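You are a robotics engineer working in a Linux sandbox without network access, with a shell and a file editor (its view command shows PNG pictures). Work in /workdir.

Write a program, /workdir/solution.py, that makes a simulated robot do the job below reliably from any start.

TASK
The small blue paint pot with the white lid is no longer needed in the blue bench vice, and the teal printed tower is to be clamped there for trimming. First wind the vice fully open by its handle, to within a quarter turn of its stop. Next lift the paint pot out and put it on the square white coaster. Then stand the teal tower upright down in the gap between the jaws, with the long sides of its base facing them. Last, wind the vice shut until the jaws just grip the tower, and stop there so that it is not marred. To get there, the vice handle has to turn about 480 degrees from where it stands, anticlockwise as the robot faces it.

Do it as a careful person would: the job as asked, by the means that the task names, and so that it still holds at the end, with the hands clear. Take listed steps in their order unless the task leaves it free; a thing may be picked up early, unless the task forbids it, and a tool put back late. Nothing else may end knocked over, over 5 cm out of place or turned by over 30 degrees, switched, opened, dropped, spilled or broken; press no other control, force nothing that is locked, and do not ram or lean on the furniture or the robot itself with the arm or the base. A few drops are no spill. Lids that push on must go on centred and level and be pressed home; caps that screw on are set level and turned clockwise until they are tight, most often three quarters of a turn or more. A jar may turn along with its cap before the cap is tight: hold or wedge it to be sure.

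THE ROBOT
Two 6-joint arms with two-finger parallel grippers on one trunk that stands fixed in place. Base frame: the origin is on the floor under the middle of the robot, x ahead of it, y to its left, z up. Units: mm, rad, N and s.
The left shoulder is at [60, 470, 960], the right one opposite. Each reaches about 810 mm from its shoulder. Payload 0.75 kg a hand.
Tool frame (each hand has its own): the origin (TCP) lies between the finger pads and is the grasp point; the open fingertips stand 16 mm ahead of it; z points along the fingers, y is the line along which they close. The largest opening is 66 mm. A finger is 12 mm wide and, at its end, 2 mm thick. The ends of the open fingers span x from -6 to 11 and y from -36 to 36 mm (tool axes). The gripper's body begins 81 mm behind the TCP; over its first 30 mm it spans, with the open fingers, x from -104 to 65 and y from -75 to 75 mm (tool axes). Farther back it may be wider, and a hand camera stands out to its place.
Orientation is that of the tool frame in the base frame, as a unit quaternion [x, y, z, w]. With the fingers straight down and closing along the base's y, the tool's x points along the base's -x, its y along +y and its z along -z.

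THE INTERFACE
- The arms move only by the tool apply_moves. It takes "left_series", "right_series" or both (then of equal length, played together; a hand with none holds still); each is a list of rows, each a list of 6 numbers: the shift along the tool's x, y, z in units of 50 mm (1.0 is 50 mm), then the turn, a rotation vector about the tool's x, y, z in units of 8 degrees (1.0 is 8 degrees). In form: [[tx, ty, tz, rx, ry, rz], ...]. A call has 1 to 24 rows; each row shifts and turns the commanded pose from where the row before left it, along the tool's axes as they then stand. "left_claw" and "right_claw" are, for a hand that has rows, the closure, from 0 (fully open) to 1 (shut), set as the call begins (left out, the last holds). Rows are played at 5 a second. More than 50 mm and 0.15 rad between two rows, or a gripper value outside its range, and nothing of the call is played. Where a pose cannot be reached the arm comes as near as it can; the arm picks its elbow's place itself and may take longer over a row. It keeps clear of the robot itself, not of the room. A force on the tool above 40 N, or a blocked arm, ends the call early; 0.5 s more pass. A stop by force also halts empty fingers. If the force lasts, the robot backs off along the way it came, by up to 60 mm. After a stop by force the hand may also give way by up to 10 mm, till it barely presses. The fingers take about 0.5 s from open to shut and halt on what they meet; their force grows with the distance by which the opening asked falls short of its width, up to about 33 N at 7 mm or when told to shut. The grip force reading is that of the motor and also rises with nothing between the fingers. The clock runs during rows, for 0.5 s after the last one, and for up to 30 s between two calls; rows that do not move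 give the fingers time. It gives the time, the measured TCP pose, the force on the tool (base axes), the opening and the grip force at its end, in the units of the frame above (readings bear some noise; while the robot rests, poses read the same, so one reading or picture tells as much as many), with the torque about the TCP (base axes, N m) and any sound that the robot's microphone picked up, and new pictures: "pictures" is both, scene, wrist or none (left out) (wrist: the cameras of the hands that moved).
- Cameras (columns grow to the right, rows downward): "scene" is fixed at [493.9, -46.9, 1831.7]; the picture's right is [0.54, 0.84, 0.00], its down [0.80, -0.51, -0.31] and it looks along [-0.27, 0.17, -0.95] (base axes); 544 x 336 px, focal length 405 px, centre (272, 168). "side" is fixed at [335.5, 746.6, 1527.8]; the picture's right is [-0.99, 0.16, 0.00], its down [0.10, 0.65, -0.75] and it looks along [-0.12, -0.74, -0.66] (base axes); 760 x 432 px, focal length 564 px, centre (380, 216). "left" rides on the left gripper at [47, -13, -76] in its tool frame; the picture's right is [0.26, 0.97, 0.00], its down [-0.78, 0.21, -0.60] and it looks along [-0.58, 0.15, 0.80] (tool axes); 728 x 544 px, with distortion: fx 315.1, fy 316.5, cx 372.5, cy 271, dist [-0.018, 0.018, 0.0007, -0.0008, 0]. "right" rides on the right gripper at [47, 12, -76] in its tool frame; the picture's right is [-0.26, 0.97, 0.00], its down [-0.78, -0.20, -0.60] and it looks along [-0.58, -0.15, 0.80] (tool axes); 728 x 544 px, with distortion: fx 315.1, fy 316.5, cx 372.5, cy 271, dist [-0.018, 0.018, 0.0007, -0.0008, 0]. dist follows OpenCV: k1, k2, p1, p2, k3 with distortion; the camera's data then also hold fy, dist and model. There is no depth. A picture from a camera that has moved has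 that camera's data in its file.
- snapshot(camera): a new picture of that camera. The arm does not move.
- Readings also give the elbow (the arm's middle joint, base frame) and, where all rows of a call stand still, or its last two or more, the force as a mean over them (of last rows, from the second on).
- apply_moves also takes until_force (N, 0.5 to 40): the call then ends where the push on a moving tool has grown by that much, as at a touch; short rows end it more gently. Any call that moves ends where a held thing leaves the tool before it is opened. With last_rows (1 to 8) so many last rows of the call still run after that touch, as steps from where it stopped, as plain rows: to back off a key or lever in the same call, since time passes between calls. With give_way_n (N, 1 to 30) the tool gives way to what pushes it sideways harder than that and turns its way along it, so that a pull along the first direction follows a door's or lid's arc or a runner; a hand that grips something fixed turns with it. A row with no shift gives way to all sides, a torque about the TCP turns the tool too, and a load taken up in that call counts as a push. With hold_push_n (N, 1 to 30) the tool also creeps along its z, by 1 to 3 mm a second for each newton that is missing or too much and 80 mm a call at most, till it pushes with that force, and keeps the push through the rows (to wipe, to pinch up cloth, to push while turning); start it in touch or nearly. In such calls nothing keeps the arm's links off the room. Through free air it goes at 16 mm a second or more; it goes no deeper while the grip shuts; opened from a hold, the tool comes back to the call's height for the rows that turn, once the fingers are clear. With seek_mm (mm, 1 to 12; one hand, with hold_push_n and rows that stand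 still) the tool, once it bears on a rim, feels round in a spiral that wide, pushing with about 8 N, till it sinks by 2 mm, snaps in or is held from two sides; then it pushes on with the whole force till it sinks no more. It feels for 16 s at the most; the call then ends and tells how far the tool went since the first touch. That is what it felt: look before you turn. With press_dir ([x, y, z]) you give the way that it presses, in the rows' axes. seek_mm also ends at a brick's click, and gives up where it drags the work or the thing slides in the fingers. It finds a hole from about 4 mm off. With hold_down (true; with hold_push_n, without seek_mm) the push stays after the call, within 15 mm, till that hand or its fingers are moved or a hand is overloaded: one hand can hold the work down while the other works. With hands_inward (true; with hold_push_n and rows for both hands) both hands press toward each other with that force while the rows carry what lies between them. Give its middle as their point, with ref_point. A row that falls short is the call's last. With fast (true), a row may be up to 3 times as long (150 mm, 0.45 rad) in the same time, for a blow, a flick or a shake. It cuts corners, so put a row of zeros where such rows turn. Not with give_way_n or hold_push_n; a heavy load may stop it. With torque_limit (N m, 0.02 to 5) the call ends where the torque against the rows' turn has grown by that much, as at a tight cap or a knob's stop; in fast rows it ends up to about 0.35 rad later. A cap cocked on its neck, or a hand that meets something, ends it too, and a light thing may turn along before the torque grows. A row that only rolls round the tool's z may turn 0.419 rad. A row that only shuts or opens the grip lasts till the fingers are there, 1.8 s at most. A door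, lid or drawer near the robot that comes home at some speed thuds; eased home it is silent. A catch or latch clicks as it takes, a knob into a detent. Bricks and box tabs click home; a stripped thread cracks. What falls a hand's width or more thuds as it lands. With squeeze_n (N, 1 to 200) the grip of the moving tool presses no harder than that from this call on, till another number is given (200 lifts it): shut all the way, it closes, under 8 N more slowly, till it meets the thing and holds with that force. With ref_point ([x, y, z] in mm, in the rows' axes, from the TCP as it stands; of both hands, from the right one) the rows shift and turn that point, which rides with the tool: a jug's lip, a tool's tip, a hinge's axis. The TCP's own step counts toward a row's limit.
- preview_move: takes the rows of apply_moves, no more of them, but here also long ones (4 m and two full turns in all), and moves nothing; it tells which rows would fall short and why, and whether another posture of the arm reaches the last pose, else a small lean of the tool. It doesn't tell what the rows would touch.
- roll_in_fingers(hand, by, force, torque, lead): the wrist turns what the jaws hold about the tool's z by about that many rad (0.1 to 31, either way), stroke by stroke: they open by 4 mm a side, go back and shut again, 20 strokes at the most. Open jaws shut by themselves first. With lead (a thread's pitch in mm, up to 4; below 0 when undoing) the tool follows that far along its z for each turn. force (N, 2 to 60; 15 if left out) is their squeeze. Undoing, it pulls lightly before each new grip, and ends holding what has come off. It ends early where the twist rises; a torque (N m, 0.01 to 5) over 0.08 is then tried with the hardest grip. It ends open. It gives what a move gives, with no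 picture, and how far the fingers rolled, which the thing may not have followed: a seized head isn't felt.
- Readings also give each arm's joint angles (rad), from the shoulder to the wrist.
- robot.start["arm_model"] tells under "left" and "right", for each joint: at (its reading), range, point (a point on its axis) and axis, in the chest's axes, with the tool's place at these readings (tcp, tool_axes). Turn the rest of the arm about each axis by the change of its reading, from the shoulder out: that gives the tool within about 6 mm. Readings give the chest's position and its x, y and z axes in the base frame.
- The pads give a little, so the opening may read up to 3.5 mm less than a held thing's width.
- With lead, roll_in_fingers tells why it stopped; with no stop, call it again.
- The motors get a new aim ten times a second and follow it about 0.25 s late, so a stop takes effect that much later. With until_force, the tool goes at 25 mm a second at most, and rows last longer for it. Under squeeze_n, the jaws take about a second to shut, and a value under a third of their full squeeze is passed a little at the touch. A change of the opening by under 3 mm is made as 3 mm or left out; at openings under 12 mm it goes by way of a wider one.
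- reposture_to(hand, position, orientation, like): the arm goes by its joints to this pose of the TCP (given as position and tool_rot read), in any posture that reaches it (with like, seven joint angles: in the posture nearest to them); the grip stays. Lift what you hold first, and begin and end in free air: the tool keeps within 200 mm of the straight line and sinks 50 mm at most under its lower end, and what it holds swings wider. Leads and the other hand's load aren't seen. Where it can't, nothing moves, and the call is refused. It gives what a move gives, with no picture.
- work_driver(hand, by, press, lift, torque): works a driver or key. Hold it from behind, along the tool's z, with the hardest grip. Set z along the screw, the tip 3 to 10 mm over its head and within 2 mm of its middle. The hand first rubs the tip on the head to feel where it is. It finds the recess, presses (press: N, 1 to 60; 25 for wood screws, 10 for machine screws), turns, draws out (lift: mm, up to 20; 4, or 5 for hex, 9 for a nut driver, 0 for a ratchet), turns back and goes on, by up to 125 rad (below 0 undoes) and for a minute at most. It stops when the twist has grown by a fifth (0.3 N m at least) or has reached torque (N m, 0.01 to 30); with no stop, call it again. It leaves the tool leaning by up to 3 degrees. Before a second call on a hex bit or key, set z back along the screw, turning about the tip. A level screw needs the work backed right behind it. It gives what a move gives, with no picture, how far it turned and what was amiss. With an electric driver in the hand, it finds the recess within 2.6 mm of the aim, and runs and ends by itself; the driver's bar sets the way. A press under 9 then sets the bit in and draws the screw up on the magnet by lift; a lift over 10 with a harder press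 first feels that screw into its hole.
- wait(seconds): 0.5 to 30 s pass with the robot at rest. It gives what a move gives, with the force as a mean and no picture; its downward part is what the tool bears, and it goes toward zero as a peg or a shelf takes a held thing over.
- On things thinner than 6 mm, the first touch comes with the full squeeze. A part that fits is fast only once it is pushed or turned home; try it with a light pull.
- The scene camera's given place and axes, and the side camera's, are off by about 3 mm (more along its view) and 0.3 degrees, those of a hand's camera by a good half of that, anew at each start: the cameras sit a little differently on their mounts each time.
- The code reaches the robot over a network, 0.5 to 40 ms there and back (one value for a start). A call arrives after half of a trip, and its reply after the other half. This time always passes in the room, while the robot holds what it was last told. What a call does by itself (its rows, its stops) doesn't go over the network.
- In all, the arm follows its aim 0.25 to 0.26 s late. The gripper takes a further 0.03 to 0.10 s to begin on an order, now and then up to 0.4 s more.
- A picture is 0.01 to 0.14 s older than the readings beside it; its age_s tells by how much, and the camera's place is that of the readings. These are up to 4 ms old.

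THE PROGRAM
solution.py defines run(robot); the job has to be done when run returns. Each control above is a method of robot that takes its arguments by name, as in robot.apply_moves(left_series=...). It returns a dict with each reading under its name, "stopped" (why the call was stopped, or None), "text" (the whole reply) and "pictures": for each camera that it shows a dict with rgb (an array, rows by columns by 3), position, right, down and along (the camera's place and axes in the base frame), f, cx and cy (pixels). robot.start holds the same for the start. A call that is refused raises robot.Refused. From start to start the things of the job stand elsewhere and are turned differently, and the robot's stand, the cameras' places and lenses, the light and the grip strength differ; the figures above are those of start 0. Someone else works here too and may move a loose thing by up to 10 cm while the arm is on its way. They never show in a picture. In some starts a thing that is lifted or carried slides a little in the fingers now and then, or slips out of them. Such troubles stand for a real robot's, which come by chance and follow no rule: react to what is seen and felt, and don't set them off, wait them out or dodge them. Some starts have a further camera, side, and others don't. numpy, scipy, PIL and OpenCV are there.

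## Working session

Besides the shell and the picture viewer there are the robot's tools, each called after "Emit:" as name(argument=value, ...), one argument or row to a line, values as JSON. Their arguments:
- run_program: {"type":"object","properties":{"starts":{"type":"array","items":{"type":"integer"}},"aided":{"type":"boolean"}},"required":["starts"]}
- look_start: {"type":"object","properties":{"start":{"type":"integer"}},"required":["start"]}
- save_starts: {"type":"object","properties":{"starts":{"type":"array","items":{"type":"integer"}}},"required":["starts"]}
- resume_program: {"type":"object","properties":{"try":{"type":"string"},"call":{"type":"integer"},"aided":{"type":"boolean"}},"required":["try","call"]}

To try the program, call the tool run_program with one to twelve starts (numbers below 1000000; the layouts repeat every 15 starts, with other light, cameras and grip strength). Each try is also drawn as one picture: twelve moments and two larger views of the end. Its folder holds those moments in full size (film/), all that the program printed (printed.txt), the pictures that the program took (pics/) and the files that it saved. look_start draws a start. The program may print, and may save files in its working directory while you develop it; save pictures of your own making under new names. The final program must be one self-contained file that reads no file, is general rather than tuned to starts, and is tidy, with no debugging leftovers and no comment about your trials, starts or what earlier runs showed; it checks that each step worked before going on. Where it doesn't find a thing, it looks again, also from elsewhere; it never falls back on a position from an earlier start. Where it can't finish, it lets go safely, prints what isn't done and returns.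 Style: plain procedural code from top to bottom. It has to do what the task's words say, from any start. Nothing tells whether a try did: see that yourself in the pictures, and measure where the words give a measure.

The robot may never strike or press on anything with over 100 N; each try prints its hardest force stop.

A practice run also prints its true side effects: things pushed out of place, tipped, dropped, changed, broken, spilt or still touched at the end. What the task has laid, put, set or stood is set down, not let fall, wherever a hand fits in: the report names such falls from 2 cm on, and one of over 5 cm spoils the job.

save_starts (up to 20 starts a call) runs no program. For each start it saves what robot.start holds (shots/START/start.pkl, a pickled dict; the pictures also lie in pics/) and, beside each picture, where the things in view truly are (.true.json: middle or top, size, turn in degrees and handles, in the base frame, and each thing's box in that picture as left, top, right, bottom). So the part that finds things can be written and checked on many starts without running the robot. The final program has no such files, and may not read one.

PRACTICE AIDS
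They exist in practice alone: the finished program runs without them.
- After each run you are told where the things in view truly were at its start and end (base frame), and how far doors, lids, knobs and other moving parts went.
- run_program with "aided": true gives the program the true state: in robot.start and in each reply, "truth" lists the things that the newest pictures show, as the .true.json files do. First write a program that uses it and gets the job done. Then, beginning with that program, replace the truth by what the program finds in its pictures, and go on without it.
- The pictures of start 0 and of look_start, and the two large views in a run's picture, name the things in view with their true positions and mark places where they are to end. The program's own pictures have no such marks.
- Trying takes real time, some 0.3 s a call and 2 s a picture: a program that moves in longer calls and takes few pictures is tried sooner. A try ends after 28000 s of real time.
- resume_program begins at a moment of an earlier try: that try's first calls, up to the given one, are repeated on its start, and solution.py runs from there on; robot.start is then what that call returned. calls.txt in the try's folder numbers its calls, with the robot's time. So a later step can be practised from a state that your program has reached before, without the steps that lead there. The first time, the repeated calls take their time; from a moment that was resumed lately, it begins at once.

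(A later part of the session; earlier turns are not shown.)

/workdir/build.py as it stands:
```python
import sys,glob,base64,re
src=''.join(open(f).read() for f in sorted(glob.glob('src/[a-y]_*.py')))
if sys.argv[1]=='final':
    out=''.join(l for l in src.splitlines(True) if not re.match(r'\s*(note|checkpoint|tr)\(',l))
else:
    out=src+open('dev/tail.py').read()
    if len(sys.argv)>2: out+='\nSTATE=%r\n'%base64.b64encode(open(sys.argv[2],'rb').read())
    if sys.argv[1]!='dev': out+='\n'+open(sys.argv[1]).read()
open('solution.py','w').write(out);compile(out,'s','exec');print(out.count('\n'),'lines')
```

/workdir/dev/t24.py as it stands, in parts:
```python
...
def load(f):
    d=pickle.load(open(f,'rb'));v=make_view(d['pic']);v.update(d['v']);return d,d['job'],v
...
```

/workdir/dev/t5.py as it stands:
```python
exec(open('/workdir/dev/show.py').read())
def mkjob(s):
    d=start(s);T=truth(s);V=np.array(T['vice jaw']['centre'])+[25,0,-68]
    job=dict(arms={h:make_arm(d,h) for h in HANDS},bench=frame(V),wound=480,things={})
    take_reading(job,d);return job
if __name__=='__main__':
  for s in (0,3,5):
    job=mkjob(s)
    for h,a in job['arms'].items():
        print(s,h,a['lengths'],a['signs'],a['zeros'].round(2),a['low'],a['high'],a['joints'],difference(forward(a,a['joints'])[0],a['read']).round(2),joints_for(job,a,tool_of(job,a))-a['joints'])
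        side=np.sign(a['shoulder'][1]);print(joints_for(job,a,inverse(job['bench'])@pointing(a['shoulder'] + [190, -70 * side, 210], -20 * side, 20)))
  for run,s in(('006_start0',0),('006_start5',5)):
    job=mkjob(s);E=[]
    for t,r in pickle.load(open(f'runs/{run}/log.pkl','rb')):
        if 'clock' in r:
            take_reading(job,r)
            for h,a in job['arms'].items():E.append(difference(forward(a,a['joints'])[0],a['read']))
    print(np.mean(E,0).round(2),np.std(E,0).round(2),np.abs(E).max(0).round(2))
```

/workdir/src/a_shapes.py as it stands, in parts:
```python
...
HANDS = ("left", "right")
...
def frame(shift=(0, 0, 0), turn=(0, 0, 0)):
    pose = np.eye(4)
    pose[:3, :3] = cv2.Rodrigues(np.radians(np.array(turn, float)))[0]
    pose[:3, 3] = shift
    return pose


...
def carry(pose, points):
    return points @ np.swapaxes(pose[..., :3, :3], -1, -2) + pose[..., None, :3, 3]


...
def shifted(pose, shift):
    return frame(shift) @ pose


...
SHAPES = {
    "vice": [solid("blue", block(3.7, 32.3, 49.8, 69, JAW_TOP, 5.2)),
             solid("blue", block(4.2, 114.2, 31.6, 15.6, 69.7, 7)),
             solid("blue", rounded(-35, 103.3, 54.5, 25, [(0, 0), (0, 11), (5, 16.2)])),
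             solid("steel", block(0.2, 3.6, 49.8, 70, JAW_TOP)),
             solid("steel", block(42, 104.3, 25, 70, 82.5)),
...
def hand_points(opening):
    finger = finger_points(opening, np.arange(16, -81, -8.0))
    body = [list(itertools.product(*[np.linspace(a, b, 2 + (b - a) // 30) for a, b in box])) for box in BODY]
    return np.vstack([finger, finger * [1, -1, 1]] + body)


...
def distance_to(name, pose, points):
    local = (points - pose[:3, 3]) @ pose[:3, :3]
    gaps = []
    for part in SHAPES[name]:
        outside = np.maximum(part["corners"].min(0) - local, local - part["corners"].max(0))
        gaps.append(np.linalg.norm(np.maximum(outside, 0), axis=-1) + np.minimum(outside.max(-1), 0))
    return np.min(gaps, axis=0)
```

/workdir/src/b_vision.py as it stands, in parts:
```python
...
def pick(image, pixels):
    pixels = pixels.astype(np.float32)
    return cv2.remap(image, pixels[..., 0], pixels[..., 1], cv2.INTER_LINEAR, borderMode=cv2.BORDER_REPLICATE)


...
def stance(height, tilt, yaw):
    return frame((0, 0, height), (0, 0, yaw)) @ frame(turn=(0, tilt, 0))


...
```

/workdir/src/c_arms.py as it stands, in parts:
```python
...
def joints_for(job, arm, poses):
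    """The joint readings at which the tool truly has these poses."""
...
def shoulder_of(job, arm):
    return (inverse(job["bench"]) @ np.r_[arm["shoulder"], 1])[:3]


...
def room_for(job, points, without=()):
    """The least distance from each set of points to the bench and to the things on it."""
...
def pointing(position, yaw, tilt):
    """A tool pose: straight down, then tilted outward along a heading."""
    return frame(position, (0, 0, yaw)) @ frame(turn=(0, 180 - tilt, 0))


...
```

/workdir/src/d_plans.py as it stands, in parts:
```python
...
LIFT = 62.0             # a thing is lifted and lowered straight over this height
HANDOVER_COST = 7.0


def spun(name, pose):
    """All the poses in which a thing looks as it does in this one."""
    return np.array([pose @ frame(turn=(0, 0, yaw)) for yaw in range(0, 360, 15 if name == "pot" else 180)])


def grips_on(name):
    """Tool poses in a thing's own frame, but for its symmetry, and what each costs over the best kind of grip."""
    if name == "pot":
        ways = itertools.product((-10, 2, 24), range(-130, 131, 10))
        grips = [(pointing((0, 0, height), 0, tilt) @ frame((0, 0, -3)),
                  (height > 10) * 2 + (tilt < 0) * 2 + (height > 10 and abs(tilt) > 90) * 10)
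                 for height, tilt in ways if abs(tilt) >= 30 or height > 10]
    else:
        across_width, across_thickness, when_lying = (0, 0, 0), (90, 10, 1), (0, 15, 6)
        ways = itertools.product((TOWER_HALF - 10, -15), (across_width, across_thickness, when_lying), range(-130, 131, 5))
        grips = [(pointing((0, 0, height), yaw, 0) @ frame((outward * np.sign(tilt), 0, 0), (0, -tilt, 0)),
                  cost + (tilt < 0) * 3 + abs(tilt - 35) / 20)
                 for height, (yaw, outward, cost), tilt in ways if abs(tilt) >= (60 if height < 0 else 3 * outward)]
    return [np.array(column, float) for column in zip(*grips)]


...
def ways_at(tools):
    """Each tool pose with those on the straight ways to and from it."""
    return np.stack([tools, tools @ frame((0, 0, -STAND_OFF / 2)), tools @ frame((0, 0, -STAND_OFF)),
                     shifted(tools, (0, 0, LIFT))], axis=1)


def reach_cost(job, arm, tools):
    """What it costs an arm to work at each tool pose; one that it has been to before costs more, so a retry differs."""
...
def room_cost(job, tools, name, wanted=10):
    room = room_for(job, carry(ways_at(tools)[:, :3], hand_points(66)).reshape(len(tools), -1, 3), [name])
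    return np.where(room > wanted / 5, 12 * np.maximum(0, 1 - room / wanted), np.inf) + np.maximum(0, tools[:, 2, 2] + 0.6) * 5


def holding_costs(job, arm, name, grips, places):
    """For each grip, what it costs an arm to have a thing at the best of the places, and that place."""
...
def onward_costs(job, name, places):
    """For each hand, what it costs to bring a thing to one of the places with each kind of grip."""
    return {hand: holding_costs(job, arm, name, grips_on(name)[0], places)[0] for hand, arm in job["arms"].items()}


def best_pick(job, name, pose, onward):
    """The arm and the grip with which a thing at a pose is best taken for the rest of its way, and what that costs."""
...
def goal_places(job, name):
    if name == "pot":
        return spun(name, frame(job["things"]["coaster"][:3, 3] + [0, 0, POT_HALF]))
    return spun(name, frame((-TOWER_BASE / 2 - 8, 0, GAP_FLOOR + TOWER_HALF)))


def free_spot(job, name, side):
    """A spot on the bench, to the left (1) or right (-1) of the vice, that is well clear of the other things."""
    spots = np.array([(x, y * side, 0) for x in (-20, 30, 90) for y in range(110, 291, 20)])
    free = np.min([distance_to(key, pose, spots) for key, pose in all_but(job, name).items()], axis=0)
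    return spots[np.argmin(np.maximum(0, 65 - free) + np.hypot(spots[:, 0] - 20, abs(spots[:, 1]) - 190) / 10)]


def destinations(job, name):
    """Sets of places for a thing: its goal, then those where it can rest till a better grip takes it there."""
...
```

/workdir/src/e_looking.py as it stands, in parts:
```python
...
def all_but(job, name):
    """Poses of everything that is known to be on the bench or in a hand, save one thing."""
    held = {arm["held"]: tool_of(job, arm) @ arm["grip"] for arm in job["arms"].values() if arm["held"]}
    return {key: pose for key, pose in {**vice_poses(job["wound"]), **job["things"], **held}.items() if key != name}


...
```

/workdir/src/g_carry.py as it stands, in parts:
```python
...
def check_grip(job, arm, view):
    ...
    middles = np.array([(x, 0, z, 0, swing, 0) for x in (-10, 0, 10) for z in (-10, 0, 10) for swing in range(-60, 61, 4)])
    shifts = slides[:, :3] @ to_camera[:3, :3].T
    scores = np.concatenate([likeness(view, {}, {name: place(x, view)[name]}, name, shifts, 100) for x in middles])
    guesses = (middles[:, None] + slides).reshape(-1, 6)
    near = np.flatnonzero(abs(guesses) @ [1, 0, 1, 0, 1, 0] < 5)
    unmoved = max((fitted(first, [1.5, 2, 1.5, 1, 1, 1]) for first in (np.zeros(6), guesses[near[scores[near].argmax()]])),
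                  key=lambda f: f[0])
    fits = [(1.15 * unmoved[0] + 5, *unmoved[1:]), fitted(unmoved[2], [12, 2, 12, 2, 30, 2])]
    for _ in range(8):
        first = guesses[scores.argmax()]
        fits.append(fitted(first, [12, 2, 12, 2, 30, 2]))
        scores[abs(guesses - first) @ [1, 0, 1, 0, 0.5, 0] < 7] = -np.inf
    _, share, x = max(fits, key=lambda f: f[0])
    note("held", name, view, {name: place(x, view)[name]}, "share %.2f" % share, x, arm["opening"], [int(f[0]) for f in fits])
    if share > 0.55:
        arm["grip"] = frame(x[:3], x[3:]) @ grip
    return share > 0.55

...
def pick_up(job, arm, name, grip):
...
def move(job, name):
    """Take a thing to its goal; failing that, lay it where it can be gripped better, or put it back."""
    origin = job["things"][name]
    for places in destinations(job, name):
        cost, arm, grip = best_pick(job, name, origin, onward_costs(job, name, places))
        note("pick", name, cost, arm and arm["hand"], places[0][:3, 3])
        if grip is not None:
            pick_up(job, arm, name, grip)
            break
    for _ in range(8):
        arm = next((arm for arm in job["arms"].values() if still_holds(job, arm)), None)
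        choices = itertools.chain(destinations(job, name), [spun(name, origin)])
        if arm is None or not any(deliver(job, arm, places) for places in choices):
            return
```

```bash
cd /workdir && export OMP_NUM_THREADS=1 OPENBLAS_NUM_THREADS=1 && cat > dev/t26.py <<'E'
__name__='x'
exec(open('/workdir/dev/t5.py').read())
def note(*a):pass
def gd(name,g): return 'h%.0f b%.0f'%(g[2,3],np.degrees(np.arctan2(-g[2,0],-g[2,2])))
job=mkjob(7);job['wound']=24
best=None
for yaw in (-103,77):
  pose=shifted(stance(19,86,yaw),(-10,116,0))
  job['things']=dict(pot=pose,tower=frame((34,-210,39)),coaster=frame((35,191,6)))
  grips,kinds=grips_on('pot')
  for hand,arm in job['arms'].items():
    tools=(spun('pot',pose)@grips[:,None])
    rc=reach_cost(job,arm,tools.reshape(-1,4,4)).reshape(len(grips),-1)
    room=np.array([room_for(job, carry(ways_at(t)[:, :3], hand_points(66)).reshape(len(t), -1, 3), ['pot']) for t in tools])
    ok=np.isfinite(rc)
    print(yaw,hand,'reach',ok.sum(),'room>2',(room>2).sum(),'both',(ok&(room>2)).sum(),'max room in reach',room[ok].max() if ok.any() else None)
    print('  ',[ (gd('pot',grips[k]),round(float(room[k][ok[k]].max()),1)) for k in range(len(grips)) if ok[k].any() and room[k][ok[k]].max()>-2])
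E
python3 dev/t26.py; sed -n 100,122p runs/021_start37/log.txt | cut -c1-200
```

```text
-103 left reach 552 room>2 24 both 24 max room in reach 7.154787742702553
   [('h-12 b-130', 4.8), ('h-12 b-120', 4.2), ('h-11 b-110', 4.0), ('h-11 b-100', 4.2), ('h-10 b-90', 4.9), ('h-9 b-80', -1.3), ('h-10 b90', 4.6), ('h-11 b100', 3.0), ('h-11 b110', 2.0), ('h-12 b120', 1.4), ('h-12 b130', 1.3), ('h0 b-130', 5.6), ('h0 b-120', 5.0), ('h1 b-110', 4.8), ('h1 b-100', 5.1), ('h2 b-90', -0.0), ('h2 b90', 5.4), ('h1 b100', 3.9), ('h1 b110', 2.8), ('h0 b120', 2.2), ('h0 b130', 2.1), ('h22 b-130', 7.2), ('h22 b-120', 6.5), ('h23 b-110', 6.4), ('h23 b-100', 2.4), ('h24 b90', 0.2), ('h23 b100', 5.4), ('h23 b110', 4.3), ('h22 b120', 3.7), ('h22 b130', 3.7)]
-103 right reach 372 room>2 24 both 0 max room in reach -10.674948746680009
   []
77 left reach 796 room>2 29 both 29 max room in reach 7.327557751860137
   [('h-9 b-80', 4.2), ('h-9 b-70', 2.8), ('h-8 b-60', 1.8), ('h-8 b-50', 1.3), ('h-8 b-40', 1.4), ('h-7 b-30', 1.9), ('h-8 b40', 3.4), ('h-8 b50', 4.3), ('h-8 b60', 4.0), ('h-9 b70', 4.2), ('h-9 b80', -0.7), ('h3 b-80', 5.1), ('h3 b-70', 3.6), ('h4 b-60', 2.6), ('h4 b-50', 2.2), ('h4 b-40', 2.2), ('h5 b-30', 2.8), ('h4 b40', 5.8), ('h4 b50', 5.1), ('h3 b60', 4.8), ('h3 b70', 5.0), ('h3 b80', 5.6), ('h2 b90', -0.1), ('h25 b-80', 2.3), ('h25 b-70', 4.8), ('h26 b-60', 4.2), ('h26 b-50', 3.7), ('h26 b-40', 3.7), ('h27 b-30', 2.9), ('h26 b40', 7.3), ('h26 b50', 6.6), ('h26 b60', 6.4), ('h25 b70', 6.5), ('h25 b80', 7.1), ('h24 b90', 5.3), ('h23 b100', -1.4)]
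77 right reach 121 room>2 29 both 0 max room in reach -8.202285856797062
   []
 218.9 view left [-35.8 -97.2 115.3  -2.9  46.1   6.8]
 219.8 search coaster [ 36.1 191.4   5.6] 0.6
 219.8 #40 coaster  like 1.37 share 0.97 [-0.  -1.1 -1.4  0.3 -0.2  0.2]
 221.8 view left [-48.3 -93.7 109.1  -0.5  48.5   3.7]
 222.7 #41 vice  seen 203 share 0.82 [ 0.3 -0.1  0.4 -0.1 -0.1 -0.1] reach 9
 222.7 #42 pot  like 0.90 share 0.98 [ 0.2 -0.3 -0.2  0.   0.1 -0. ]
 222.7 TRUTH  handle 24.10 | pot [336.0, 136.0, 879.0] tilt 88 yaw -103.0 | coaster [381.0, 212.0, 863.0] tilt 0 yaw 178.0 | tower [380.0, -190.0, 899.0] tilt 0 yaw -90.0 | jaw 0.40
 222.7 in place? pot -45.5 -75.7 -19.0 86.0 [-0.1  0.  -1. ]
 222.7 pick pot inf None [ 36.1 191.4  37.3]
 222.7 pick pot inf None [ 30.  290.   31.7]
 222.7 pick pot inf None [ 30. 290.  20.]
 222.7 pick pot inf None [ -20. -290.   20.]
 253.8 view left [-36.6 -97.  115.   -2.1  46.1   5.6]
 254.7 #43 coaster  like 1.38 share 0.97 [ 0.1 -0.9  0.3  0.1  0.1  0. ]
 256.0 view left [-48.3 -93.7 109.1  -0.9  48.4   4.3]
 256.9 #44 vice  seen 220 share 0.82 [-0.   0.1 -0.   0.1  0.1 -0.1] reach 9
 256.9 #45 pot  like 0.89 share 0.97 [ 0.   0.2  0.1 -0.   0.  -0.1]
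 256.9 TRUTH  handle 24.10 | pot [336.0, 136.0, 879.0] tilt 88 yaw -103.0 | coaster [381.0, 212.0, 863.0] tilt 0 yaw 178.0 | tower [380.0, -190.0, 899.0] tilt 0 yaw -90.0 | jaw 0.40
 256.9 in place? pot -45.6 -74.7 -19.2 86.0 [-0.1  0.  -1. ]
 256.9 pick pot inf None [ 36.3 190.6  37.6]
 256.9 pick pot inf None [ 30.  290.   31.7]
 256.9 pick pot inf None [ 30. 290.  20.]
 256.9 pick pot inf None [ -20. -290.   20.]
```

```bash
cd /workdir && export OMP_NUM_THREADS=1 OPENBLAS_NUM_THREADS=1 && ls runs/021_start37/view*.pkl | tail -3 && cat > dev/t26.py <<'E'
__name__='x'
exec(open('/workdir/dev/t5.py').read())
import glob
def note(*a):pass
def gd(name,g): return 'h%.0f b%.0f'%(g[2,3],np.degrees(np.arctan2(-g[2,0],-g[2,2])))
job=pickle.loads(pickle.load(open(sorted(glob.glob('runs/021_start37/view*.pkl'))[-1],'rb'))['job'])
pose=job['things']['pot'];print(pose.round(2))
grips,kinds=grips_on('pot')
for hand,arm in job['arms'].items():
    c,_=holding_costs(job,arm,'pot',grips,spun('pot',pose))
    print(hand,[(gd('pot',grips[k]),round(float(c[k]),1)) for k in np.flatnonzero(np.isfinite(c))])
onward=onward_costs(job,'pot',goal_places(job,'pot'))
for h in HANDS: print('onward',h,[(gd('pot',grips[k]),round(float(onward[h][k]),1)) for k in np.flatnonzero(np.isfinite(onward[h]))])
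for side in (1,-1):
  for yaw in range(0,360,45):
    t0=time.time()
    p=shifted(stance(20,90,yaw),free_spot(job,'pot',side))
    c1=best_pick(job,'pot',p,onward)
    c0=best_pick(job,'pot',pose,onward_costs(job,'pot',spun('pot',p)))
    print(side,p[:3,3],yaw,'to there %.1f'%c0[0],'from there %.1f'%c1[0],'%.1fs'%(time.time()-t0))
E
python3 dev/t26.py
```

```text
runs/021_start37/view049_02916.pkl
runs/021_start37/view051_03236.pkl
runs/021_start37/view052_03258.pkl
[[ -0.07  -0.14  -0.99  -9.17]
 [  0.02  -0.99   0.14 115.67]
 [ -1.    -0.01   0.07  18.3 ]
 [  0.     0.     0.     1.  ]]
left []
right []
onward left [('h-8 b-60', 9.0), ('h-8 b-50', 2.1), ('h-8 b-40', 2.5), ('h-7 b-30', 3.1), ('h-7 b30', 6.1), ('h-8 b40', 6.5), ('h-8 b50', 6.1), ('h-8 b60', 5.7), ('h4 b-60', 2.0), ('h4 b-50', 0.0), ('h4 b-40', 0.0), ('h5 b-30', 0.0), ('h5 b30', 0.0), ('h4 b40', 0.0), ('h4 b50', 0.0), ('h3 b60', 0.5), ('h3 b70', 6.3), ('h25 b-70', 12.3), ('h26 b-60', 0.5), ('h26 b-50', 0.0), ('h26 b-40', 0.0), ('h27 b-30', 0.0), ('h27 b-20', 0.0), ('h27 b-10', 0.0), ('h27 b0', 0.0), ('h27 b10', 0.0), ('h27 b20', 0.0), ('h27 b30', 0.0), ('h26 b40', 0.0), ('h26 b50', 0.0), ('h26 b60', 0.5), ('h25 b70', 2.8), ('h25 b80', 2.1)]
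onward right []
1 [ 30. 290.  20.] 0 to there inf from there inf 3.8s
1 [ 30. 290.  20.] 45 to there inf from there inf 4.1s
1 [ 30. 290.  20.] 90 to there inf from there 8.7 4.4s
1 [ 30. 290.  20.] 135 to there inf from there 11.4 4.9s
1 [ 30. 290.  20.] 180 to there inf from there 6.6 4.7s
1 [ 30. 290.  20.] 225 to there inf from there 4.6 4.4s
1 [ 30. 290.  20.] 270 to there inf from there 4.6 3.9s
1 [ 30. 290.  20.] 315 to there inf from there 5.6 4.0s
-1 [ -20. -290.   20.] 0 to there inf from there 18.2 19.0s
-1 [ -20. -290.   20.] 45 to there inf from there 18.2 15.6s
-1 [ -20. -290.   20.] 90 to there inf from there 18.2 18.6s
-1 [ -20. -290.   20.] 135 to there inf from there 18.2 20.7s
-1 [ -20. -290.   20.] 180 to there inf from there 20.8 17.2s
-1 [ -20. -290.   20.] 225 to there inf from there 22.2 17.8s
-1 [ -20. -290.   20.] 270 to there inf from there 18.2 19.9s
-1 [ -20. -290.   20.] 315 to there inf from there 18.2 19.5s
```

```bash
cd /workdir && export OMP_NUM_THREADS=1 OPENBLAS_NUM_THREADS=1 && python3 - <<'E'
p='src/d_plans.py';s=open(p).read()
old=s[s.index("        ways = itertools.product((-10, 2, 24), range(-130, 131, 10))"):s.index("    else:\n        across_width")]
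new='''        low, middle, by_lid, shallow = (-10, 3, 30, 0), (2, 3, 30, 0), (24, 3, 0, 2), (2, 9, 60, 8)
        ways = itertools.product((low, middle, by_lid, shallow), range(-130, 131, 10))
        grips = [(pointing((0, 0, height), 0, tilt) @ frame((0, 0, -back)),
                  cost + (tilt < 0) * 2 + (height > 10 and abs(tilt) > 90) * 10)
                 for (height, back, least_tilt, cost), tilt in ways if abs(tilt) >= least_tilt]
'''
open(p,'w').write(s.replace(old,new))
E
python3 build.py dev && python3 dev/t26.py 2>&1 | head -16 | cut -c1-400; time python3 dev/t21.py pot 0 2 5 11
```

```text
1574 lines
[[ -0.07  -0.14  -0.99  -9.17]
 [  0.02  -0.99   0.14 115.67]
 [ -1.    -0.01   0.07  18.3 ]
 [  0.     0.     0.     1.  ]]
left []
right []
onward left [('h-8 b-60', 9.0), ('h-8 b-50', 2.1), ('h-8 b-40', 2.5), ('h-7 b-30', 3.1), ('h-7 b30', 6.1), ('h-8 b40', 6.5), ('h-8 b50', 6.1), ('h-8 b60', 5.7), ('h4 b-60', 2.0), ('h4 b-50', 0.0), ('h4 b-40', 0.0), ('h5 b-30', 0.0), ('h5 b30', 0.0), ('h4 b40', 0.0), ('h4 b50', 0.0), ('h3 b60', 0.5), ('h3 b70', 6.3), ('h25 b-70', 12.3), ('h26 b-60', 0.5), ('h26 b-50', 0.0), ('h26 b-40', 0.0), ('h27
onward right []
1 [ 30. 290.  20.] 0 to there inf from there inf 5.0s
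1 [ 30. 290.  20.] 45 to there inf from there inf 4.9s
1 [ 30. 290.  20.] 90 to there inf from there 8.7 5.3s
1 [ 30. 290.  20.] 135 to there inf from there 11.4 5.6s
1 [ 30. 290.  20.] 180 to there inf from there 6.6 5.4s
1 [ 30. 290.  20.] 225 to there inf from there 4.6 4.9s
1 [ 30. 290.  20.] 270 to there inf from there 4.6 4.3s
1 [ 30. 290.  20.] 315 to there inf from there 5.6 5.5s
[394.  70.] pot 74: [0] 10.9 l h-8 b60 w40 3s
[394.  70.] pot 62: [0] 4.0 l h25 b60 w40 3s
[394.  70.] pot 54: [0] 3.3 l h25 b70 w40 3s
[494. -80.] pot 74: [0] 11.3 r h-11 b110 w40 => h27 b30 w40 8s
[494. -80.] pot 62: [0] 14.5 r h0 b120 w40 => h26 b40 w40 17s
[494. -80.] pot 54: [0] 18.8 r h1 b110 w40 => h27 b20 w40 18s
[344.  20.] pot 74: [0] 10.7 l h-8 b60 w40 3s
[344.  20.] pot 62: [0] 4.0 l h25 b60 w40 3s
[344.  20.] pot 54: [0] 3.5 l h25 b60 w40 3s
[344.  70.] pot 74: [0] 4.1 l h25 b80 w40 3s
[344.  70.] pot 62: [0] 0.5 l h3 b60 w40 3s
[344.  70.] pot 54: [0] 2.0 l h26 b50 w40 3s
real	0m37.337s
user	1m10.250s
sys	0m1.197s
```

```bash
cd /workdir && export OMP_NUM_THREADS=1 OPENBLAS_NUM_THREADS=1 && cat > dev/t27.py <<'E'
__name__='x'
exec(open('/workdir/dev/t5.py').read())
import glob
def note(*a):pass
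def gd(name,g): return 'h%.0f b%.0f'%(g[2,3],np.degrees(np.arctan2(-g[2,0],-g[2,2])))
job=pickle.loads(pickle.load(open(sorted(glob.glob('runs/021_start37/view*.pkl'))[-1],'rb'))['job'])
pose=job['things']['pot'];arm=job['arms']['left'];print(job['wound'],{k:v[:3,3] for k,v in job['things'].items()},shoulder_of(job,arm),arm['low'],arm['high'])
grips,kinds=grips_on('pot')
out=[]
for g,k in zip(grips,kinds):
    T=spun('pot',pose)@g
    rc=reach_cost(job,arm,T)
    pts=carry(ways_at(T)[:, :3], hand_points(66)).reshape(len(T), -1, 3)
    room=room_for(job,pts,['pot'])
    for i in range(len(T)):
        d={n:distance_to(n,p,pts[i]).min() for n,p in all_but(job,'pot').items()};d['bench']=pts[i][:,2].min()
        out.append((room[i],rc[i],gd('pot',g),k,T[i][:3,2],min(d,key=d.get),joints_for(job,arm,T[i])))
out.sort(key=lambda o:-o[0])
for o in out[:14]: print(*o)
print()
for o in [o for o in out if np.isfinite(o[1])][:10]: print(*o)
E
python3 dev/t27.py
```

```text
23.62884428936258 {'tower': array([  33.33, -210.  ,   38.69]), 'coaster': array([ 35.99, 191.47,   6.07]), 'pot': array([ -9.17, 115.67,  18.3 ])} [-284.45  452.42  100.26] [-175.03 -182.76   10.   -174.97   12.   -175.04] [174.97  -8.76 166.75 175.03 125.98 174.96]
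0.9422372083609326 0.0 h26 b-40 4.0 [ 0.71 -0.1  -0.7 ] crank [ -71.37  -66.53  113.51   68.61   42.41 -114.21]
0.9422372083609062 0.0 h26 b40 2.0 [ 0.71 -0.1  -0.7 ] crank [-71.37 -66.53 113.51  68.61  42.41  65.79]
-0.2058340301353283 0.0 h27 b-30 4.0 [ 0.82 -0.12 -0.56] crank [ -74.94  -63.47  116.49   83.11   49.02 -130.7 ]
-0.2058340301353283 0.0 h27 b30 2.0 [ 0.82 -0.12 -0.56] bench [-74.94 -63.47 116.49  83.11  49.02  49.3 ]
-0.9791207782544937 0.0 h27 b30 2.0 [ 0.8  -0.24 -0.54] bench [-73.03 -65.9  121.85  95.59  43.5   26.76]
-1.0192493891741545 0.0 h-3 b-120 10.0 [-0.58 -0.14 -0.8 ] coaster [-37.67 -43.55  68.09 -28.46  89.21 -18.17]
-1.2583295522393945 2.6200735285544687 h6 b60 8.0 [ 0.4  -0.28 -0.87] coaster [-55.94 -71.35 110.55  24.61  24.14 109.38]
-1.325746235883022 0.0 h-1 b-110 10.0 [-0.44 -0.18 -0.88] coaster [-39.22 -50.24  76.34 -25.46  77.85 -19.05]
-1.4158225622498337 0.0 h27 b30 2.0 [ 0.84  0.01 -0.54] bench [-76.66 -59.84 111.09  75.46  56.58  67.27]
-1.8567488963959542 0.0 h-9 b70 0.0 [ 0.27 -0.03 -0.96] coaster [-55.26 -62.24  94.    15.46  47.52 125.35]
-1.8913222200444206 0.0 h0 b-100 10.0 [-0.27 -0.21 -0.94] coaster [-41.32 -56.39  84.23 -22.09  66.26 -21.27]
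-1.910809382924711 0.0 h3 b60 0.0 [ 0.43 -0.06 -0.9 ] jaw [-60.39 -65.53 101.8   31.05  40.89 108.31]
-1.9845630522896966 0.0 h5 b70 8.0 [ 0.24 -0.28 -0.93] coaster [-51.4  -69.58 105.01   1.61  32.04 134.02]
-2.0385486828001795 0.0 h26 b40 2.0 [ 0.69 -0.26 -0.67] bench [-68.57 -70.04 120.27  83.69  32.23  42.4 ]

0.9422372083609326 0.0 h26 b-40 4.0 [ 0.71 -0.1  -0.7 ] crank [ -71.37  -66.53  113.51   68.61   42.41 -114.21]
0.9422372083609062 0.0 h26 b40 2.0 [ 0.71 -0.1  -0.7 ] crank [-71.37 -66.53 113.51  68.61  42.41  65.79]
-0.2058340301353283 0.0 h27 b-30 4.0 [ 0.82 -0.12 -0.56] crank [ -74.94  -63.47  116.49   83.11   49.02 -130.7 ]
-0.2058340301353283 0.0 h27 b30 2.0 [ 0.82 -0.12 -0.56] bench [-74.94 -63.47 116.49  83.11  49.02  49.3 ]
-0.9791207782544937 0.0 h27 b30 2.0 [ 0.8  -0.24 -0.54] bench [-73.03 -65.9  121.85  95.59  43.5   26.76]
-1.0192493891741545 0.0 h-3 b-120 10.0 [-0.58 -0.14 -0.8 ] coaster [-37.67 -43.55  68.09 -28.46  89.21 -18.17]
-1.2583295522393945 2.6200735285544687 h6 b60 8.0 [ 0.4  -0.28 -0.87] coaster [-55.94 -71.35 110.55  24.61  24.14 109.38]
-1.325746235883022 0.0 h-1 b-110 10.0 [-0.44 -0.18 -0.88] coaster [-39.22 -50.24  76.34 -25.46  77.85 -19.05]
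-1.4158225622498337 0.0 h27 b30 2.0 [ 0.84  0.01 -0.54] bench [-76.66 -59.84 111.09  75.46  56.58  67.27]
-1.8567488963959542 0.0 h-9 b70 0.0 [ 0.27 -0.03 -0.96] coaster [-55.26 -62.24  94.    15.46  47.52 125.35]
```

```bash
cd /workdir && export OMP_NUM_THREADS=1 OPENBLAS_NUM_THREADS=1 && cat > dev/t28.py <<'E'
__name__='x'
exec(open('/workdir/dev/t5.py').read())
from multiprocessing import Pool
def note(*a):pass
def one(k):
    r=np.random.RandomState(k);job=mkjob([0,2,3,4,5,6,10,11,13,14][k%10]);job['wound']=25
    job['things']=dict(tower=frame((34,-210,39)),coaster=frame((34,190,6)))
    while True:
        x,y=r.uniform(-60,110),r.uniform(-150,260)
        on=distance_to('coaster',job['things']['coaster'],np.array([[x,y,3.]]))[0]<0
        pose=shifted(stance(19+6*on,88,r.rand()*360),(x,y,0))
        pts=carry(pose,np.vstack([p['at'] for p in SHAPES['pot']]))
        if min(distance_to(n,p,pts).min() for n,p in all_but(job,'pot').items())>-1.5: break
    grips,kinds=grips_on('pot');sh=kinds>=8;sh&=abs(grips[:,2,3])<10;out=[]
    for op in (66,54):
        best=np.full(len(grips),-99.)
        for arm in job['arms'].values():
            T=(spun('pot',pose)@grips[:,None]);rc=reach_cost(job,arm,T.reshape(-1,4,4)).reshape(len(grips),-1)
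            for i in range(len(grips)):
                t=T[i][np.isfinite(rc[i])]
                if len(t): best[i]=max(best[i],room_for(job,carry(ways_at(t)[:,:3],hand_points(op)).reshape(len(t),-1,3),['pot']).max())
        out+=[best[~sh].max(),best.max()]
    return [x,y]+out
R=np.array(Pool(2).map(one,range(80)))
for th in (2,0): print(th,(R[:,2:]>th).mean(0).round(2).tolist())
print(R[R[:,2]<2])
E
time python3 dev/t28.py
```

```text
Traceback (most recent call last):
  File "/workdir/dev/t28.py", line 24, in <module>
    R=np.array(Pool(2).map(one,range(80)))
               ~~~~~~~~~~~^^^^^^^^^^^^^^^
_pickle.PicklingError: Can't pickle <function one at 0x7f660746dd00>: import of module 'x' failed

real	0m0.563s
user	0m0.479s
sys	0m0.054s
```

```bash
cd /workdir && export OMP_NUM_THREADS=1 OPENBLAS_NUM_THREADS=1 && sed -i "s/^from multiprocessing import Pool/__name__='__main__'\nfrom multiprocessing import Pool/" dev/t28.py && time python3 dev/t28.py
```

```text
2 [0.74, 0.86, 0.75, 0.91]
0 [0.81, 0.91, 0.81, 0.94]
[[  -8.6   -89.83   -2.57    2.62   -1.62    4.17]
 [ 104.4    74.37   -2.97   -1.58   -0.68    2.99]
 [  88.48  247.1    -0.43    1.3    -0.25    1.3 ]
 [ -33.79  153.42    1.66    5.69    2.16    5.69]
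 [ -24.21  -81.43   -3.31   -2.86   -1.95    2.2 ]
 [  96.01   82.24   -2.23    2.79   -0.93    2.89]
 [ -29.09  199.42    0.64    5.86    0.64    5.86]
 [ -43.42  162.11    0.64    5.69    0.64    5.69]
 [   9.14  -94.14    0.66    1.07    3.77    3.77]
 [  63.85   96.66   -2.23    2.79   -0.68    4.34]
 [ -39.25   96.82   -2.38    1.31   -0.68    4.17]
 [  91.57  130.14    1.21    1.21    1.82    1.82]
 [  83.93   80.08   -2.71   -2.37   -1.16   -1.16]
 [  -7.17   82.04   -4.14   -3.78   -2.13   -0.39]
 [  29.36  -87.25   -2.35   -2.35   -1.39   -1.39]
 [  38.95  -81.26   -3.95   -3.95   -3.21   -2.14]
 [ -33.77  -95.18    0.4     4.89    0.4     4.89]
 [ -42.52   96.04   -2.19    2.26   -0.68    3.81]
 [  96.24 -106.96   -3.19   -2.05   -1.64   -1.64]
 [  36.72 -122.95   -2.41    2.76   -1.45    4.34]
 [ -27.07 -104.77   -2.23    2.79   -0.68    4.34]]
real	1m48.693s
user	3m29.159s
sys	0m2.885s
```

```bash
cd /workdir && export OMP_NUM_THREADS=1 OPENBLAS_NUM_THREADS=1 && python3 - <<'E'
p='src/d_plans.py';s=open(p).read()
s=s.replace("HANDOVER_COST = 7.0\n","HANDOVER_COST = 7.0\nTIGHT_COST = 50.0       # a hand goes where it has next to no room only as a last resort\n")
old="    return np.where(room > wanted / 5, 12 * np.maximum(0, 1 - room / wanted), np.inf) + np.maximum(0, tools[:, 2, 2] + 0.6) * 5\n"
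new='''    costs = 12 * np.maximum(0, 1 - room / wanted) + TIGHT_COST * (room < 2) + 5 * np.maximum(0, tools[:, 2, 2] + 0.6)
    return np.where(room > wanted / 5 - 2, costs, np.inf)
'''
assert old in s;open(p,'w').write(s.replace(old,new))
p='src/g_carry.py';s=open(p).read()
old=s[s.index("    origin = job[\"things\"][name]\n    for places"):s.index("    for _ in range(8):\n        arm = next")]
new='''    origin, picks = job["things"][name], []
    for places in destinations(job, name):
        picks.append(best_pick(job, name, origin, onward_costs(job, name, places)))
        note("pick", name, picks[-1][0], picks[-1][1] and picks[-1][1]["hand"], places[0][:3, 3])
        if picks[-1][0] < TIGHT_COST:
            break
    _, arm, grip = min(picks, key=lambda pick: pick[0])
    if grip is not None:
        pick_up(job, arm, name, grip)
'''
open(p,'w').write(s.replace(old,new))
E
python3 build.py dev && python3 dev/t26.py 2>&1 | sed -n 5,16p | cut -c1-300; time python3 dev/t21.py pot; python3 dev/t21.py tower 0 2 3 5 11 13
```

```text
1578 lines
left [('h26 b-40', 60.9), ('h26 b40', 60.9)]
right []
onward left [('h-8 b-60', 9.0), ('h-8 b-50', 2.1), ('h-8 b-40', 2.5), ('h-7 b-30', 3.1), ('h-7 b30', 6.1), ('h-8 b40', 6.5), ('h-8 b50', 6.1), ('h-8 b60', 5.7), ('h4 b-60', 2.0), ('h4 b-50', 0.0), ('h4 b-40', 0.0), ('h5 b-30', 0.0), ('h5 b30', 0.0), ('h4 b40', 0.0), ('h4 b50', 0.0), ('h3 b60', 0.5),
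onward right []
1 [ 30. 290.  20.] 0 to there inf from there inf 4.8s
1 [ 30. 290.  20.] 45 to there inf from there inf 4.9s
1 [ 30. 290.  20.] 90 to there inf from there 8.7 5.4s
1 [ 30. 290.  20.] 135 to there inf from there 11.4 5.8s
1 [ 30. 290.  20.] 180 to there 70.1 from there 6.6 5.4s
1 [ 30. 290.  20.] 225 to there 74.3 from there 4.6 4.9s
1 [ 30. 290.  20.] 270 to there 73.4 from there 4.6 4.4s
1 [ 30. 290.  20.] 315 to there inf from there 5.6 4.9s
[394.  70.] pot 74: [0] 10.9 l h-8 b60 w40 3s
[394.  70.] pot 62: [0] 4.0 l h25 b60 w40 3s
[394.  70.] pot 54: [0] 3.3 l h25 b70 w40 3s
[494. -80.] pot 74: [0] 11.3 r h-11 b110 w40 => h27 b30 w40 7s
[494. -80.] pot 62: [0] 14.5 r h0 b120 w40 => h26 b40 w40 15s
[494. -80.] pot 54: [0] 18.8 r h1 b110 w40 => h27 b20 w40 16s
[444. -80.] pot 74: [0] 11.2 r h-11 b110 w40 => h27 b30 w40 11s
[444. -80.] pot 62: [0] 11.3 r h25 b70 w40 2s
[444. -80.] pot 54: [0] 7.7 r h25 b80 w40 3s
[494.  20.] pot 74: [0] 17.3 r h-12 b130 w40 => h26 b40 w40 11s
[494.  20.] pot 62: [0] 16.6 r h-12 b-120 w40 => h26 b50 w40 7s
[494.  20.] pot 54: [0] 20.8 r h0 b120 w40 => h27 b30 w40 8s
[344.  20.] pot 74: [0] 10.7 l h-8 b60 w40 3s
[344.  20.] pot 62: [0] 4.0 l h25 b60 w40 3s
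[344.  20.] pot 54: [0] 3.5 l h25 b60 w40 3s
[444.  70.] pot 74: [0] 18.8 l h25 b80 w40 2s
[444.  70.] pot 62: [0] 6.4 l h25 b70 w40 2s
[444.  70.] pot 54: [0] 4.1 l h25 b80 w40 3s
[394.  20.] pot 74: [0] 10.6 r h-12 b120 w40 => h26 b50 w40 13s
[394.  20.] pot 62: [0] 7.1 l h25 b70 w40 3s
[394.  20.] pot 54: [0] 6.0 l h25 b70 w40 3s
[344.  70.] pot 74: [0] 4.1 l h25 b80 w40 3s
[344.  70.] pot 62: [0] 0.5 l h3 b60 w40 3s
[344.  70.] pot 54: [0] 2.0 l h26 b50 w40 3s
[494. -30.] pot 74: [0] 10.6 r h-12 b120 w40 => h26 b50 w40 7s
[494. -30.] pot 62: [0] 14.5 r h0 b120 w40 => h26 b40 w40 12s
[494. -30.] pot 54: [0] 18.8 r h1 b110 w40 => h27 b20 w40 13s
[444. -30.] pot 74: [0] 11.2 r h-11 b110 w40 => h27 b30 w40 10s
[444. -30.] pot 62: [0] 14.0 r h0 b120 w40 => h27 b30 w40 15s
[444. -30.] pot 54: [0] 18.7 r h1 b100 w40 => h27 b0 w40 28s
[394.  70.] tower 0: [0] 5.1 r h29 b65 w42 1s
[394.  70.] tower t0: [0] 5.1 r h29 b65 w42 1s
[394.  70.] tower t90: [0] 10.3 r h29 b55 w12 1s
[394.  70.] tower t180: [0] 5.1 r h29 b65 w42 1s
[394.  70.] tower t270: [0] 10.5 r h29 b35 w12 1s
[494. -80.] tower 0: [0] 0.0 r h29 b35 w42 1s
[494. -80.] tower t0: [0] 0.0 r h29 b35 w42 1s
[494. -80.] tower t90: [0] 10.3 r h29 b55 w12 1s
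[494. -80.] tower t180: [0] 0.2 r h29 b30 w42 1s
[494. -80.] tower t270: [0] 0.3 r h29 b30 w42 1s
[444. -80.] tower 0: [0] 0.1 r h29 b35 w42 1s
[444. -80.] tower t0: [0] 0.0 r h29 b35 w42 1s
[444. -80.] tower t90: [0] 10.3 r h29 b55 w12 1s
[444. -80.] tower t180: [0] 0.2 r h29 b30 w42 1s
[444. -80.] tower t270: [0] 0.5 r h29 b25 w42 1s
[344.  20.] tower 0: [0] 0.0 r h29 b35 w42 1s
[344.  20.] tower t0: [0] 0.0 r h29 b35 w42 1s
[344.  20.] tower t90: [0] 10.3 r h29 b55 w12 1s
[344.  20.] tower t180: [0] 0.0 r h29 b35 w42 1s
[344.  20.] tower t270: [0] 1.0 r h29 b30 w42 1s
[344.  70.] tower 0: [0] 2.2 r h29 b60 w42 1s
[344.  70.] tower t0: [0] 2.2 r h29 b60 w42 1s
[344.  70.] tower t90: [0] 10.3 r h29 b55 w12 1s
[344.  70.] tower t180: [0] 2.2 r h29 b60 w42 1s
[344.  70.] tower t270: [0] 7.4 r h29 b55 w42 1s
[494. -30.] tower 0: [0] 0.2 r h29 b40 w42 1s
[494. -30.] tower t0: [0] 0.2 r h29 b40 w42 1s
[494. -30.] tower t90: [0] 10.3 r h29 b55 w12 1s
[494. -30.] tower t180: [0] 0.7 r h29 b40 w42 1s
[494. -30.] tower t270: [0] 5.4 r h29 b40 w42 1s
real	1m58.778s
user	3m35.077s
sys	0m1.464s
```

```bash
cd /workdir && cp -r src bak/src_ctx6a && python3 build.py dev
```

```text
1578 lines
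```

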